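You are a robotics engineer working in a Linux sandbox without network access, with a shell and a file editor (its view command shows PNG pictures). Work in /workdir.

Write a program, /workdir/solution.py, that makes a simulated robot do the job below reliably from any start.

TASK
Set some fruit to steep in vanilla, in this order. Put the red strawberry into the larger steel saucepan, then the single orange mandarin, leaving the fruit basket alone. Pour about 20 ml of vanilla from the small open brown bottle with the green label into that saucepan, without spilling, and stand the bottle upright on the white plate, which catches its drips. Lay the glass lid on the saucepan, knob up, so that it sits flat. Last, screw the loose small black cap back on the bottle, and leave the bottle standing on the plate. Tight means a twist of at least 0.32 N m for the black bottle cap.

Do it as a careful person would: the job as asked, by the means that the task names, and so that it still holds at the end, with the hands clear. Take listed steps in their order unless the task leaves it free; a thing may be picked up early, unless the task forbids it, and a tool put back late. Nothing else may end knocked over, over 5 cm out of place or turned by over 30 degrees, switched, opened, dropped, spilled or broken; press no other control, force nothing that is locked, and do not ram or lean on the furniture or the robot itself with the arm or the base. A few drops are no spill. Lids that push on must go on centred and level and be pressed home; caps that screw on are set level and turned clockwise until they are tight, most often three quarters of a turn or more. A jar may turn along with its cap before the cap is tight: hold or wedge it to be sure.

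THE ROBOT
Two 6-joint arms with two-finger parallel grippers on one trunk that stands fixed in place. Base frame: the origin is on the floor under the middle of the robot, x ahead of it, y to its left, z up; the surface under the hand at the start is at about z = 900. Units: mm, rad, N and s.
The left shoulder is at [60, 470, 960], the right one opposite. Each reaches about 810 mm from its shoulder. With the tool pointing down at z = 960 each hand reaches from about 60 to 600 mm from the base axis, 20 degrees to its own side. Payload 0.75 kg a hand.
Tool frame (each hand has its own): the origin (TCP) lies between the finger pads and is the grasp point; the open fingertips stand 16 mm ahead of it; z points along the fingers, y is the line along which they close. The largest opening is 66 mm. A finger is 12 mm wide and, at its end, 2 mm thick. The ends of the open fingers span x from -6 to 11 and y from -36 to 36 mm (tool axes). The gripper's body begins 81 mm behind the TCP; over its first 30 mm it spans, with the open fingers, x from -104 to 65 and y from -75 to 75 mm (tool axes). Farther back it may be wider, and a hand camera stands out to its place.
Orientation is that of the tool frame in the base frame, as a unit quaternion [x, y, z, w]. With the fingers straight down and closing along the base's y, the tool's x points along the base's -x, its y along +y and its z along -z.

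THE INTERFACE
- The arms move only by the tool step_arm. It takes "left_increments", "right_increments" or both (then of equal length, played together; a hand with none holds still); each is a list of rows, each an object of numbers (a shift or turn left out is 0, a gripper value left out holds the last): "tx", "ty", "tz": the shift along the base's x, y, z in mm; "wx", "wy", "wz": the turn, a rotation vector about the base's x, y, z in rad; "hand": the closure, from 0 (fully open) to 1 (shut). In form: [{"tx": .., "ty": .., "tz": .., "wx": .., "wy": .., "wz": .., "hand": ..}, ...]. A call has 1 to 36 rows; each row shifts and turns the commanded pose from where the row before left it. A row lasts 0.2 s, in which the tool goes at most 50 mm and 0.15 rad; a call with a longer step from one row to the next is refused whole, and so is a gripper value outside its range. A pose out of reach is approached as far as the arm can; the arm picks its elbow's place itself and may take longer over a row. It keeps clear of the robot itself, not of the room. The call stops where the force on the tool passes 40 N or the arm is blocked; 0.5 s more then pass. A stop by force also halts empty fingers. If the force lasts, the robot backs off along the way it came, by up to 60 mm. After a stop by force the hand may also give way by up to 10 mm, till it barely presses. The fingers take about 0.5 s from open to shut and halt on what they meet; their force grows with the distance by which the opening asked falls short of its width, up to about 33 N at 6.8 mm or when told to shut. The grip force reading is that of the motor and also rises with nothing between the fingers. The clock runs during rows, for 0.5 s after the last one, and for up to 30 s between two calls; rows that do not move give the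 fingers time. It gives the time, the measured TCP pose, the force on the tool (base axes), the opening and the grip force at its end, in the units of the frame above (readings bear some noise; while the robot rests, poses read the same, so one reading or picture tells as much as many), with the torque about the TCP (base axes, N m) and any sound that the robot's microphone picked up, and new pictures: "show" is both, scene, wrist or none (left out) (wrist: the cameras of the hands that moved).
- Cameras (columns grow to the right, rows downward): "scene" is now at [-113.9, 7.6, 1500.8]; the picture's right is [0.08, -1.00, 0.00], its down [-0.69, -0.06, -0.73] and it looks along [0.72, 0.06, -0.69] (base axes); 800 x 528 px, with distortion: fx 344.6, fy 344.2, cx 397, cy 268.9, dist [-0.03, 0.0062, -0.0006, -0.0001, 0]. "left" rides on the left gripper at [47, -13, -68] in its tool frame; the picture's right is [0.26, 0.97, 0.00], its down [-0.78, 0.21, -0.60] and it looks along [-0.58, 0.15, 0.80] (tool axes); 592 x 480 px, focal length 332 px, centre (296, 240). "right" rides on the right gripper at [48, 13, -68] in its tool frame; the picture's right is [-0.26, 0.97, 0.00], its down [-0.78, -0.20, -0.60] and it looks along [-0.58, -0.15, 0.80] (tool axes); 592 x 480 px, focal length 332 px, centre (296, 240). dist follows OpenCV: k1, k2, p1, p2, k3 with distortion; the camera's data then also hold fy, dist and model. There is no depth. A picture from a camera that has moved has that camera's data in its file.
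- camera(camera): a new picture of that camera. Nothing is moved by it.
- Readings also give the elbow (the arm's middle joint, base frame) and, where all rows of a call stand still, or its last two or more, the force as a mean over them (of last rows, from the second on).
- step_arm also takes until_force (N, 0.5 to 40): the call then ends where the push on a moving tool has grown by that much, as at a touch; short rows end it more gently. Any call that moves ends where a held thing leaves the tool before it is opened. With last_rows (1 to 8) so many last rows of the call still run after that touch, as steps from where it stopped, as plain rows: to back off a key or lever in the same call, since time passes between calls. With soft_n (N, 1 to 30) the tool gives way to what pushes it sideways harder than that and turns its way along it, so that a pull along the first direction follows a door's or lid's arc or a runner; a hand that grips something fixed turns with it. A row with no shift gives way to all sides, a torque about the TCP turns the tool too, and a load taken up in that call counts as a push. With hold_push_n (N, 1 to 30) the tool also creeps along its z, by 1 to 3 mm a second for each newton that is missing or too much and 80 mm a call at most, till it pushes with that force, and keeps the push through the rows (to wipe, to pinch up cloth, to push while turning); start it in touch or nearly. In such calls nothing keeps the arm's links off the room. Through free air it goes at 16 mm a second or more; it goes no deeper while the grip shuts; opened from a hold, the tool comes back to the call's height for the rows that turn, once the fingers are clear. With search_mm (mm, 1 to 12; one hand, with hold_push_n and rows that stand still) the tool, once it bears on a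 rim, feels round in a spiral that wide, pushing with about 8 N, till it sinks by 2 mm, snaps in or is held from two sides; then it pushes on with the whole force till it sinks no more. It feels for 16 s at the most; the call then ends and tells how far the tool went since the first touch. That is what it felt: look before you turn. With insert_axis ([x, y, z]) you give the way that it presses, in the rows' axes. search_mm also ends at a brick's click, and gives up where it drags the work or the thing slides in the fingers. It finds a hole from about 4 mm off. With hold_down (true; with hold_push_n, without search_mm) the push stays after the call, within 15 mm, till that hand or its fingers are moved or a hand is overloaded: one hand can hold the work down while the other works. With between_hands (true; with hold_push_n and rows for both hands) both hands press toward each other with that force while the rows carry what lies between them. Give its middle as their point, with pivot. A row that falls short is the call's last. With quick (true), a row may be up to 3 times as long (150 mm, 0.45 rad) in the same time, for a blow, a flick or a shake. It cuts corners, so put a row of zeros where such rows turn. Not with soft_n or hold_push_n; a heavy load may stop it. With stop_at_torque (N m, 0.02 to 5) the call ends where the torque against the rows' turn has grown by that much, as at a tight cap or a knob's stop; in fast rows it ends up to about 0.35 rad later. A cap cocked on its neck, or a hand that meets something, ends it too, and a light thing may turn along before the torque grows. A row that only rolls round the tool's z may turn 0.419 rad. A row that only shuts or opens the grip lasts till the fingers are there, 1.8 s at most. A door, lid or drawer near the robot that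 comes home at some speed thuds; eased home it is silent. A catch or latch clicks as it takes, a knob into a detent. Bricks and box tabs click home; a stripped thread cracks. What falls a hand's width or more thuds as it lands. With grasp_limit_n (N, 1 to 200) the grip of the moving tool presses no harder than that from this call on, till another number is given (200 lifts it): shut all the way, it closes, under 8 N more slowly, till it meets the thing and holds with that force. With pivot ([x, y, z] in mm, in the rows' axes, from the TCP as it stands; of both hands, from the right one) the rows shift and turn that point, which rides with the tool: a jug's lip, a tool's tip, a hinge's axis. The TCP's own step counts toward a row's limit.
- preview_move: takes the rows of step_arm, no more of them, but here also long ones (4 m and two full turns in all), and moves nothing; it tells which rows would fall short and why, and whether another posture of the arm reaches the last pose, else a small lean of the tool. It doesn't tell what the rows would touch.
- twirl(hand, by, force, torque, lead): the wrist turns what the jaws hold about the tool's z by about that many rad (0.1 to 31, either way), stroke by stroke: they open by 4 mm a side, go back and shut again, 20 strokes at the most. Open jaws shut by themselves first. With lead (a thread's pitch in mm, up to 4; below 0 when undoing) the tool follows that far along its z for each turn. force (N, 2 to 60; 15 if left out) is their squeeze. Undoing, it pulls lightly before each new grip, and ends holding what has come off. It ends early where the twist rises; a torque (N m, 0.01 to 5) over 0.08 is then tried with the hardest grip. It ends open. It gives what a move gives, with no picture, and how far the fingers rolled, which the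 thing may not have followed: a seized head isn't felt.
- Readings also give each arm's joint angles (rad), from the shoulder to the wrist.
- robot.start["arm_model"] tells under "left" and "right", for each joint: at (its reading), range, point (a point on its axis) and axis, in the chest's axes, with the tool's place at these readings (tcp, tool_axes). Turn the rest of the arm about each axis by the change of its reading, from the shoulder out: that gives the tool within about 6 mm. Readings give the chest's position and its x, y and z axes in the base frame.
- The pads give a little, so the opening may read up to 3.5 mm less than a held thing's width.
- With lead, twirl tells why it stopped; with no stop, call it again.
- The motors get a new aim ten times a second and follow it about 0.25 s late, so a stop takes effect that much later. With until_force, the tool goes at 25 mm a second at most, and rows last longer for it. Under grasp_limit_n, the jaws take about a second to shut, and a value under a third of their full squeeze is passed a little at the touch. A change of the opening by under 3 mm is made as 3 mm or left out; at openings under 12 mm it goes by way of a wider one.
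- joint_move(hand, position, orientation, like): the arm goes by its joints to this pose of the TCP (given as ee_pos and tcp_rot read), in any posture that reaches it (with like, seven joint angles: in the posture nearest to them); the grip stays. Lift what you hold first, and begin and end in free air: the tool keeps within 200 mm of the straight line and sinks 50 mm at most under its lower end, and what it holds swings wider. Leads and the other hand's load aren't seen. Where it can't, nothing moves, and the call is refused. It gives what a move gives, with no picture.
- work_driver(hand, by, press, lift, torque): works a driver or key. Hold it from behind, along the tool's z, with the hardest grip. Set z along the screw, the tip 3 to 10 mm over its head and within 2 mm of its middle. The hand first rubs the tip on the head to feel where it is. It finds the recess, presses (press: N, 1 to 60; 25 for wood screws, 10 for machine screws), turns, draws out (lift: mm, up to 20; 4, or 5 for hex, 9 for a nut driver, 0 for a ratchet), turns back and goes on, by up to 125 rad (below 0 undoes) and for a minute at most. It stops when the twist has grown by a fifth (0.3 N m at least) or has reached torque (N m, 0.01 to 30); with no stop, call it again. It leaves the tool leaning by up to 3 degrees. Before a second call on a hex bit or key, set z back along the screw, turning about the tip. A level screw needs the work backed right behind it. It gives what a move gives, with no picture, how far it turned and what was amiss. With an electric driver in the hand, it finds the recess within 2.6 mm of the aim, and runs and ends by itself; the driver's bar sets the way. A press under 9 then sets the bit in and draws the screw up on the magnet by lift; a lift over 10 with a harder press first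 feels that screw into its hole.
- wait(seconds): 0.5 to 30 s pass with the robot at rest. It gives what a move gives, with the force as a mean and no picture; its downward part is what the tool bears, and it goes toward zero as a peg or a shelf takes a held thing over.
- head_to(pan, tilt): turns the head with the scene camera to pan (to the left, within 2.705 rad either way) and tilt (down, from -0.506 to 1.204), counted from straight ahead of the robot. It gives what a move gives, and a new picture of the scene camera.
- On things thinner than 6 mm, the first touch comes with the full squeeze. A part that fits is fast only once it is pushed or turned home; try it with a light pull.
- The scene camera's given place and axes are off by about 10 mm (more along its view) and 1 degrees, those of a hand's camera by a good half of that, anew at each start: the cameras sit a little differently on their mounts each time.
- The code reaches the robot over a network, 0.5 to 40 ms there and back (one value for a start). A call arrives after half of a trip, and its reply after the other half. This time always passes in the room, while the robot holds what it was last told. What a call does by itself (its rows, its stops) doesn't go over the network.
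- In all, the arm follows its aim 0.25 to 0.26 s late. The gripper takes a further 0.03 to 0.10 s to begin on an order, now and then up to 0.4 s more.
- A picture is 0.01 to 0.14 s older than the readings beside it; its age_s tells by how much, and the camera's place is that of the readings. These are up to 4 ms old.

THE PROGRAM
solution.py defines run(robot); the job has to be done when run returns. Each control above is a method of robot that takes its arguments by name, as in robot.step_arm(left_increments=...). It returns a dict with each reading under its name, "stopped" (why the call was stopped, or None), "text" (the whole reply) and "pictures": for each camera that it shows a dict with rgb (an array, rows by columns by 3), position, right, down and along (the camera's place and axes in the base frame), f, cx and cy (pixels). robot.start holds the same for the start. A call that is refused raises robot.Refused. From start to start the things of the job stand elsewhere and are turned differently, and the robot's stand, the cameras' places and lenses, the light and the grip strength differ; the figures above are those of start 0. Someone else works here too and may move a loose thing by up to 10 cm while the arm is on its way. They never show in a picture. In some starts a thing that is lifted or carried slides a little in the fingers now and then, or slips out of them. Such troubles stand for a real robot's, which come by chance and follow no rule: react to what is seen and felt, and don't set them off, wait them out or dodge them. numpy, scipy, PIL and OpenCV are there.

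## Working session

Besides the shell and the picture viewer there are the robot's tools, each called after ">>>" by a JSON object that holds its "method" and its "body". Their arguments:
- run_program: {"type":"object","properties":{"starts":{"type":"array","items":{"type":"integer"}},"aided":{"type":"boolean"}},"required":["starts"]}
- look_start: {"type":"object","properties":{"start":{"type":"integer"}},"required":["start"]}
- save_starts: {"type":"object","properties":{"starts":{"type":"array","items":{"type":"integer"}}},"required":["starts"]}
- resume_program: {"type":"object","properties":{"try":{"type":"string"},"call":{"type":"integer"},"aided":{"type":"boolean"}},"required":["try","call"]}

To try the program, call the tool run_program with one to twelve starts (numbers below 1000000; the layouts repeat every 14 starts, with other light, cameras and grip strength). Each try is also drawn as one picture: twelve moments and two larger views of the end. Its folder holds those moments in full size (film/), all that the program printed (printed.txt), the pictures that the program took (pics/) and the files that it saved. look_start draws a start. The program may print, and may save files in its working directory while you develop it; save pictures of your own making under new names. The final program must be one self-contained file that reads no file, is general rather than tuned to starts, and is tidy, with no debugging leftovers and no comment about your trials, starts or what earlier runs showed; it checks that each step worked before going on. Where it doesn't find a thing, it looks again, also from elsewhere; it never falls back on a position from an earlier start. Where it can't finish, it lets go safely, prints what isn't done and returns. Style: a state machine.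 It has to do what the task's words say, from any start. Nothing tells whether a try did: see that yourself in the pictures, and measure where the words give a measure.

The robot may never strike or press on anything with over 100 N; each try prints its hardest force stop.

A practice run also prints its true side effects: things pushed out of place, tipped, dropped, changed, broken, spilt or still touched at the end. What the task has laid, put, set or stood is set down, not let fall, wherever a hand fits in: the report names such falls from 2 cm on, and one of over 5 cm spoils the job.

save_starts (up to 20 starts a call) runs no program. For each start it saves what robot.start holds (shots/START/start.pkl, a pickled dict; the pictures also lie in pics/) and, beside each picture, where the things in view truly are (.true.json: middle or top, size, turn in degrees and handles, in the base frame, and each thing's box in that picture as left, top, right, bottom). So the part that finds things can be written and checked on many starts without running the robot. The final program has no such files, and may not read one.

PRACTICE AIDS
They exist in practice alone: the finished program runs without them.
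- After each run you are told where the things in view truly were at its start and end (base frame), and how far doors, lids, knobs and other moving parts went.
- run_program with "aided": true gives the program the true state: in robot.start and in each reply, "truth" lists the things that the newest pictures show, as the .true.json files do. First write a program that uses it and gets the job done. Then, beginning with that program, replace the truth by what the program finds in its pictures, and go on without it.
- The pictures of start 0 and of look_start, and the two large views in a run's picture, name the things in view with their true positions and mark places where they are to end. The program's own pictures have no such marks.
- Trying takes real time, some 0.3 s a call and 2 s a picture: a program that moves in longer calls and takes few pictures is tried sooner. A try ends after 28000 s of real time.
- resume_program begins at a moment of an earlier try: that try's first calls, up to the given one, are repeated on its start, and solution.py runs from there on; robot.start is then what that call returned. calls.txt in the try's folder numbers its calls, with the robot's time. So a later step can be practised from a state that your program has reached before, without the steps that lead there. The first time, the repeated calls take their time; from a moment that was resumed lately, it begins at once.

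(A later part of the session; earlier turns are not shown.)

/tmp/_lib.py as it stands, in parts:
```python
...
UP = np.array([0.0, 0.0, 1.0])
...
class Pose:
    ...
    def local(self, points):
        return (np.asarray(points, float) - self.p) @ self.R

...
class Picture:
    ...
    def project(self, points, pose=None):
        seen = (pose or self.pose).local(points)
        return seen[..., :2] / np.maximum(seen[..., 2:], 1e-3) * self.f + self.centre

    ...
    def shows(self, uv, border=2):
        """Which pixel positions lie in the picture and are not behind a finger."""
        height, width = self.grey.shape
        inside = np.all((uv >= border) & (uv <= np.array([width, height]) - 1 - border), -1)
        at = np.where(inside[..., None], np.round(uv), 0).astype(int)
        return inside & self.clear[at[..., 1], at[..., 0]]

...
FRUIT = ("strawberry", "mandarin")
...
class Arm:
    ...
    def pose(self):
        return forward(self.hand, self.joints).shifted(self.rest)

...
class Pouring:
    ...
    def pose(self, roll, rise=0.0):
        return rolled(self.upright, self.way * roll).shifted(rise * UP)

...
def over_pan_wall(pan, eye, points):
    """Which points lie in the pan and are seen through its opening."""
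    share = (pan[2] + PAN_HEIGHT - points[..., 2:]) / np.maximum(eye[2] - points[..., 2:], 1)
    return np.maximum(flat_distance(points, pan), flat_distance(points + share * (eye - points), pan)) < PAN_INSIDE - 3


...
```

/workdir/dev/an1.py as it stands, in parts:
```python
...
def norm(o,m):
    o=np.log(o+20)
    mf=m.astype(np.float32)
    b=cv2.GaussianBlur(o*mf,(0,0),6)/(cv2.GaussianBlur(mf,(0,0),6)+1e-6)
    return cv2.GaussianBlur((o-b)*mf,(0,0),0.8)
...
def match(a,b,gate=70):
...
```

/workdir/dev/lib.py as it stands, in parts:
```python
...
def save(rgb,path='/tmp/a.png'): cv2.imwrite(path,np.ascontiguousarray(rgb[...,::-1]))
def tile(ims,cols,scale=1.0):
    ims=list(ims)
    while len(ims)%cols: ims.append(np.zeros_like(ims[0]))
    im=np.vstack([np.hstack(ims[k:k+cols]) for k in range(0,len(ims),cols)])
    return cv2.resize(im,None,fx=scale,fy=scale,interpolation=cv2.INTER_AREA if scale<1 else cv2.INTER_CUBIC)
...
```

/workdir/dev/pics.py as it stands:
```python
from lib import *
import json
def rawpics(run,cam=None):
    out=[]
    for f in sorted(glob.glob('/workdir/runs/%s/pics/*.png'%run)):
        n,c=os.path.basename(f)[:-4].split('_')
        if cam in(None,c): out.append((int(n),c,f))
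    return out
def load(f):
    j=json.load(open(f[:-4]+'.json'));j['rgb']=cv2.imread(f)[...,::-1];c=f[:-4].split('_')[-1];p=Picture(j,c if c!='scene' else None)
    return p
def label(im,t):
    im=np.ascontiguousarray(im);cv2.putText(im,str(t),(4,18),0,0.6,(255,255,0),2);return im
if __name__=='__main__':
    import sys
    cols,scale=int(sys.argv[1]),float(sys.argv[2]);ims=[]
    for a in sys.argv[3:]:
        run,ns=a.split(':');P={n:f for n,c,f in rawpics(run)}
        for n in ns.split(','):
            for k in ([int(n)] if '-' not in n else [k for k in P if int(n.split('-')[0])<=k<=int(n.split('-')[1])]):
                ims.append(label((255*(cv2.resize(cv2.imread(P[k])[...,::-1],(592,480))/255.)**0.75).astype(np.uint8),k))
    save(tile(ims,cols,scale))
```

View /tmp/a.png

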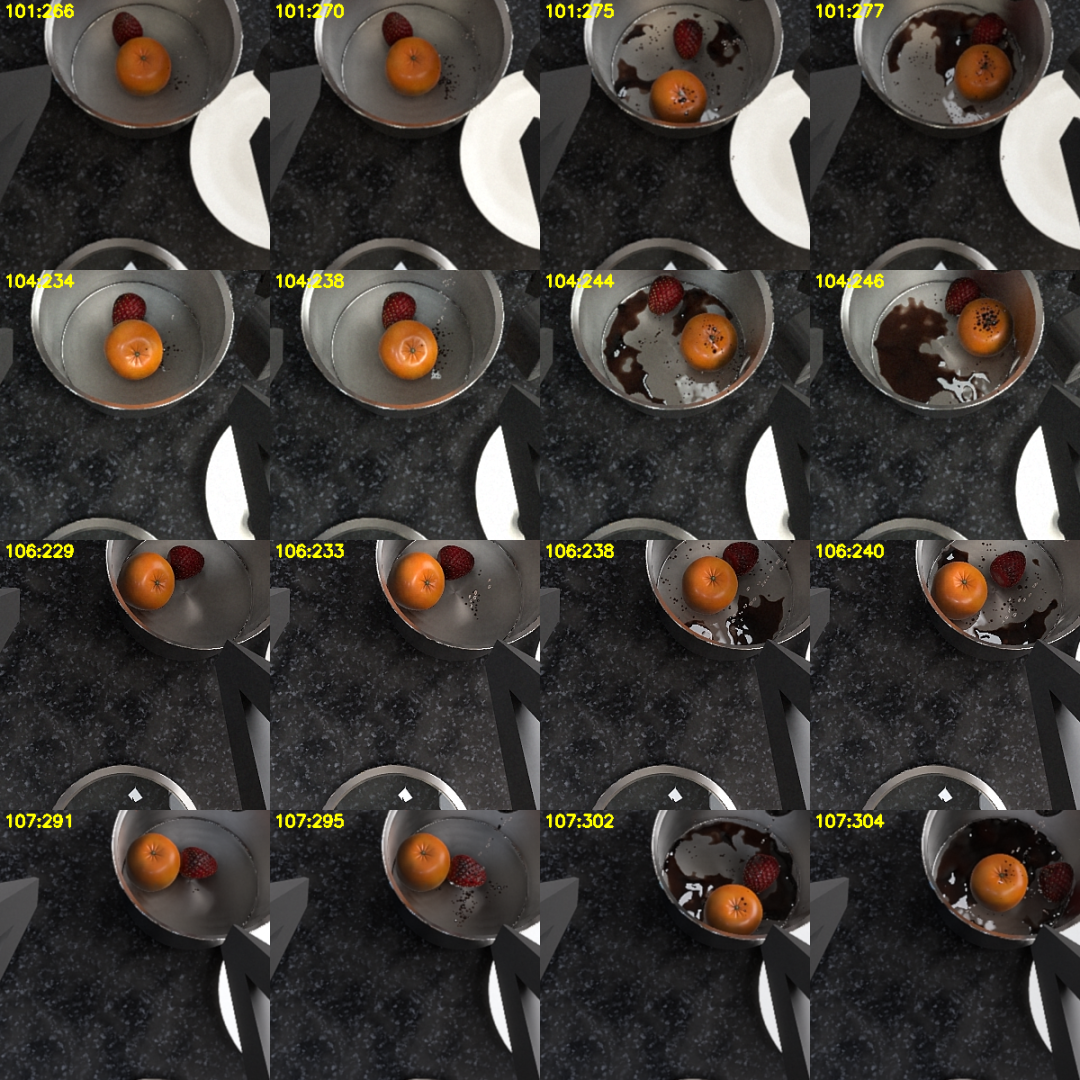

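```bash
cd /workdir/runs; ls -l --time-style=full-iso 050_start104/pics | awk '{print $7,$9}' | sed -n '2p;100p;200p;300p;400p' ; cat > ../dev/ep.py <<'E'
import glob,re,sys,numpy as np
for d in sorted(sum([glob.glob('/workdir/runs/%s*'%a) for a in sys.argv[1:]],[])):
    try: L=open(d+'/log.txt').read().split('\n')
    except: continue
    o=[];last={}
    for l in L:
        m=re.match(r'\[(\d+) (\d+)\] STATE (\w+)',l)
        if m and last: o.append('|%s@%s '%(''.join(w[0]+w[1:3]*(i>0) for i,w in enumerate(m[3].split('_'))),m[2]))
        m=re.match(r'\[(\d+) (\d+)\] FRUIT (\w+) \[(.*)\] (\d+) (\S+) real/sim (\S+)',l)
        if m:
            p=np.array(eval(m[4]+','+m[6]+'/5'));n=m[3]
            if n in last: o.append((n[0].upper() if np.linalg.norm(p-last[n])>2.5 else '.'))
            last[n]=p
    if o: print(d.split('/')[-1],''.join(o))
E
python ../dev/ep.py 045 047 048 049
```

```text
00:00:00.000000000 000_left.json
00:00:00.000000000 143_left.json
00:00:00.000000000 283_scene.json
00:00:00.000000000 467_left.json
047_start32 ....|tcap@460 SMSMSMSMSM|lbot@505 SM|i@520 SMSMSM
048_start28 |sbot@335 SMSM|tlid@357 SMSM|llid@376 SMSMS.SM|tcap@409 SMMM|hbot@443 M..|scap@472 ...|tcap@506 ......|lbot@575 ...|i@594 ..S..
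048_start33 |sbot@304 SMSM|tlid@326 ....|llid@349 ....|r@363 |llid@367 ............|tcap@424 ....|hbot@448 ...|scap@468 ...|tcap@498 .......|lbot@566 ..|i@586 ..S..
048_start34 |sbot@313 SMM|tlid@335 ..|llid@352 .S.SM|tcap@379 ....|hbot@403 ...|scap@424 MMMM|tcap@455 M...MMM|lbot@527 MM|i@548 ..S..
048_start36 |sbot@303 SMM|tlid@325 M..|llid@350 .S.SM|tcap@383 SMMM|hbot@411 MMM|scap@439 MMM|tcap@471 MM....|lbot@545 ..|i@558 ..S..
049_start29 |sbot@303 SMSM|tlid@325 SMSM|llid@343 SMS.|tcap@363 ......|hbot@388 ...|scap@410 ...|tcap@436 .........|lbot@524 .|i@537 .|acal@545 ....
049_start35 |sbot@310 SM..|tlid@332 ....|llid@355 ........|tcap@390 ....|hbot@416 ....|scap@440 ......|tcap@466 ............S...|lbot@536 ....|i@553 ..|acal@561 ....
049_start37 |sbot@345 SMSM|tlid@367 ........|llid@395 ............|tcap@447 ....SM|hbot@478 SMSMSM|scap@504 SMSM|tcap@528 SMSMSMSMSM|lbot@580 SM|i@594 SM|acal@602 SMSMSMSMSM..
049_start38 |sbot@333 SM..|tlid@355 ....|llid@376 ......|tcap@402 ......|hbot@430 ....|scap@453 ......|tcap@480 SMSM........|lbot@540 ....|i@555 ..|acal@565 ....
049_start39 |sbot@310 SMSM|tlid@333 SMS.M|llid@354 S.S.|tcap@375 S.SM|hbot@404 |scap@426 |tcap@456 |r@535 |hbot@552 M|rtocap@575 |tcap@595 |r@605 |hbot@623 |rtocap@645 |tcap@667 |lbot@688 |i@703 |acal@708 SM..
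049_start40 |sbot@377 SMM|tlid@401 ..S..|llid@427 .....|tcap@453 ......|hbot@483 ....|scap@506 ......|tcap@529 ............................|lbot@650 ....|i@666 ..|acal@674 ....
```

```bash
cd /workdir/dev; cat > t70.py <<'E'
from pics import *
rows=[]
for s,pan,lo in ((104,[596,88,900.],246),(107,[578,-47,900.],304)):
    pan=np.array(pan);run='050_start%d'%s;C=[l.split() for l in open('/workdir/runs/%s/calls.txt'%run)];T=[c[1] for c in C if c[-1]=='camera'];P=[x for x in rawpics(run) if x[0]>0];out=[]
    for t,(n,c,f) in list(zip(T,P))[:-70]:
        if n<lo or c=='scene': continue
        p=load(f);uv=p.project(pan+30*UP)
        if p.shows(uv[None],40)[0] and p.pose.local(pan)[2]>0 and p.pose.p[2]>1080:
            k=100/(100*p.f/p.pose.local(pan+30*UP)[2]);M=np.array([[k,0,100-k*uv[0]],[0,k,100-k*uv[1]]])
            out.append(label(cv2.warpAffine(p.rgb,M,(200,200),flags=cv2.INTER_CUBIC),t))
    print(len(out));rows+=[out[i] for i in np.linspace(0,len(out)-1,12).astype(int)]
save(tile(rows,6,0.9))
E
python t70.py
```

```text
14
17
```

View /tmp/a.png

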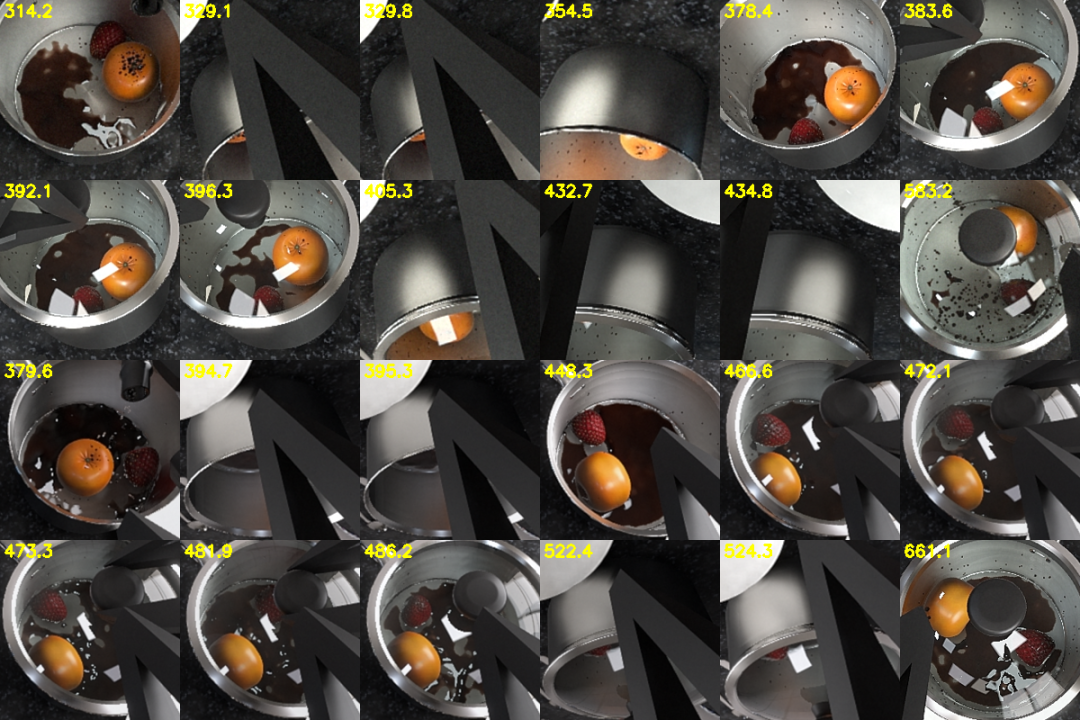

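```bash
cd /workdir/dev; cat > t70.py <<'E'
from pics import *
rows=[]
for s,pan,lo in ((101,[573,38,900.],277),(106,[570,-36,900.],240),(100,[610,230,900.],None),(103,[572,46,900.],None)):
    pan=np.array(pan);run='050_start%d'%s;C=[l.split() for l in open('/workdir/runs/%s/calls.txt'%run)];T=[c[1] for c in C if c[-1]=='camera'];P=[x for x in rawpics(run) if x[0]>0];out=[]
    t0=float([c[1] for c in C if c[-1]=='wait'][1])
    for t,(n,c,f) in list(zip(T,P))[:-2]:
        if float(t)<t0 or c=='scene': continue
        p=load(f);uv=p.project(pan+30*UP)
        if p.shows(uv[None],40)[0] and p.pose.local(pan)[2]>0 and p.pose.p[2]>1150 and over_pan_wall(pan,p.pose.p,pan+4*UP):
            k=100/(90*p.f/p.pose.local(pan+30*UP)[2]);M=np.array([[k,0,100-k*uv[0]],[0,k,100-k*uv[1]]])
            out.append(label((255*(cv2.warpAffine(p.rgb,M,(200,200),flags=cv2.INTER_CUBIC)/255.)**0.7).astype(np.uint8),t))
    print(len(out));rows+=[out[i] for i in (0,1,2,len(out)-3,len(out)-2,len(out)-1)]
save(tile(rows,6,0.9))
E
python t70.py
```

```text
11
7
7
7
```

View /tmp/a.png

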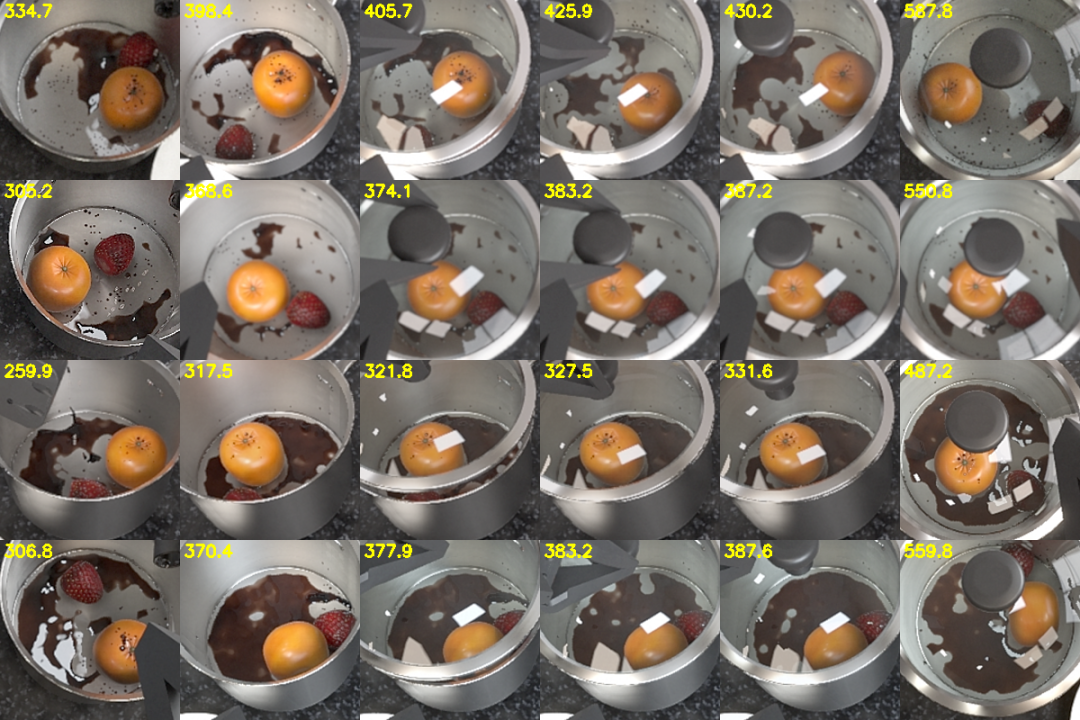

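```bash
cd /workdir/dev; python - <<'E'
import sys;sys.path.insert(0,'/workdir/dev')
from pics import *
for run,k in (('050_start105',44),('050_start109',0)):
    C=[l.split() for l in open('/workdir/runs/%s/calls.txt'%run)];T=[(c[0],c[1]) for c in C if c[-1]=='camera'];P=[x for x in rawpics(run) if x[0]>0]
    print(' '.join('%d%s@%.0f'%(n,c[0],float(t[1])) for t,(n,c,f) in zip(T,P) if float(t[1])>330))
E
```

```text
247r@332 252r@338 256l@346 257s@347 259l@351 263l@355 267l@360 268s@361 272r@371 274r@379 279r@383 286r@391 294r@409 296s@413 298r@418 300r@423 308r@439 310s@443 313r@452 315r@456 323r@472 325s@476 328r@485 330r@490 337r@498 343r@513 345s@518 347r@523 349r@528 356r@543 359s@548 362r@556 366r@564 370l@572
252r@332 256l@339 257s@340 259l@344 264l@354 265s@355 267l@357 270l@360 275l@366 276s@367 280r@376 282r@382 285r@385 293r@392 297r@396 299r@399 302r@403 306l@412 307s@412 310r@422 313r@425 317r@432 321l@442 323l@444 325l@449 329l@453 332l@456 337r@468 339r@470 340r@470 346r@476 353r@483 355r@485 387l@546 390l@548 392l@553 395l@556 398l@559 404r@572 406r@574 430l@616 432l@617 434l@623 437l@626 440l@628 447r@642 449r@644 470l@680 471s@681 475l@685 476s@686 478l@691 481l@694 486l@700 488r@704 489r@704 491s@709 493l@712 498l@718 503r@729 504s@729 510l@740 511s@741 513l@746 516l@749 520l@754 522r@758 523r@759 525s@763 527l@766 532l@773 537r@784 538s@785 544l@795 545s@796 547l@802 551l@806 555l@811 557r@814 558r@815 560s@820 562l@823 567l@829 572r@840 573s@841 579l@852 580s@853 582l@858 585l@861 589l@866 591r@870 592r@870 594s@875 596l@878 601l@884 604r@893 605s@894 611l@904 612s@906 614l@911 617l@914 621l@919 623r@922 624r@923 626s@928 628l@931 633l@936 636r@946 637s@946
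```

```bash
cd /workdir/dev; python pics.py 3 0.62 050_start105:267,272,274,279,286,300,308,343,370
```

```text
(no output)
```

View /tmp/a.png

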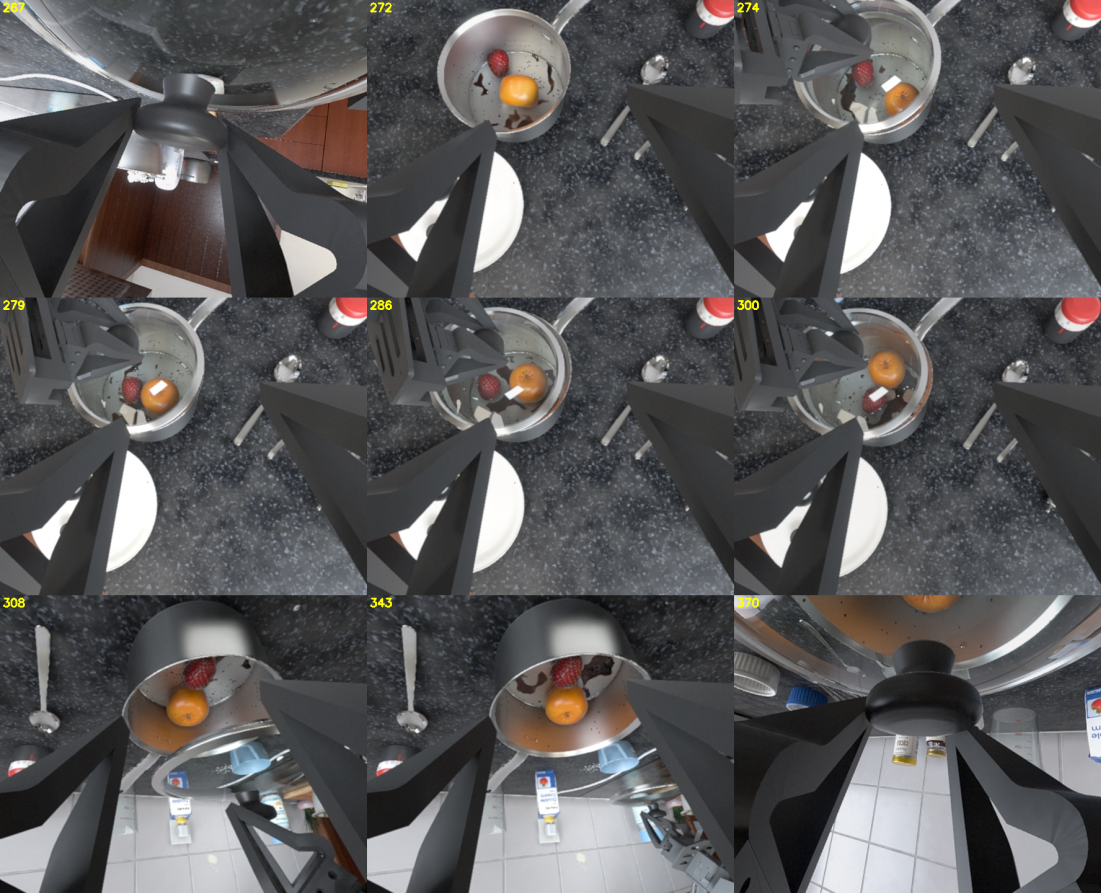

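```bash
cd /workdir/dev; ls; wc -l parts/*
```

```text
an.sh
an1.py
an2.py
an3.py
devkit.py
e10.py
e11.py
e12.py
e13.py
e14.py
e15.py
e16.py
e17.py
e18.py
e19.py
e2.py
e20.py
e21.py
e22.py
e23.py
e24.py
e25.py
e26.py
e27.py
e28.py
e29.py
e3.py
e4.py
e5.py
e6.py
e7.py
e8.py
e9.py
ed.sh
ep.py
exp.sh
final.py
final_v1.py
fing.pkl
fing.py
kin0.py
lg.sh
lib.py
mont.py
offl.py
parts
pics.py
pools.py
sub.py
t1.py
t10.py
t11.py
t12.py
t13.py
t14.py
t15.py
t16.py
t17.py
t18.py
t19.py
t2.py
t20.py
t21.py
t22.py
t23.py
t24.py
t25.py
t26.py
t27.py
t28.py
t29.py
t3.py
t4.py
t40.py
t41.py
t42.py
t43.py
t44.py
t45.py
t46.py
t47.py
t48.py
t49.py
t5.py
t50.py
t6.py
t60.py
t61.py
t62.py
t63.py
t64.py
t65.py
t66.py
t67.py
t68.py
t69.py
t7.py
t70.py
t8.py
t8b.py
t9.py
v.py
     6 parts/00_head.py
   152 parts/10_geometry.py
   145 parts/20_pictures.py
   183 parts/30_map.py
   354 parts/40_things.py
   120 parts/45_room.py
   268 parts/50_arms.py
   330 parts/55_plans.py
    51 parts/57_gauge.py
   316 parts/60_job.py
   645 parts/65_states.py
  2570 total
```

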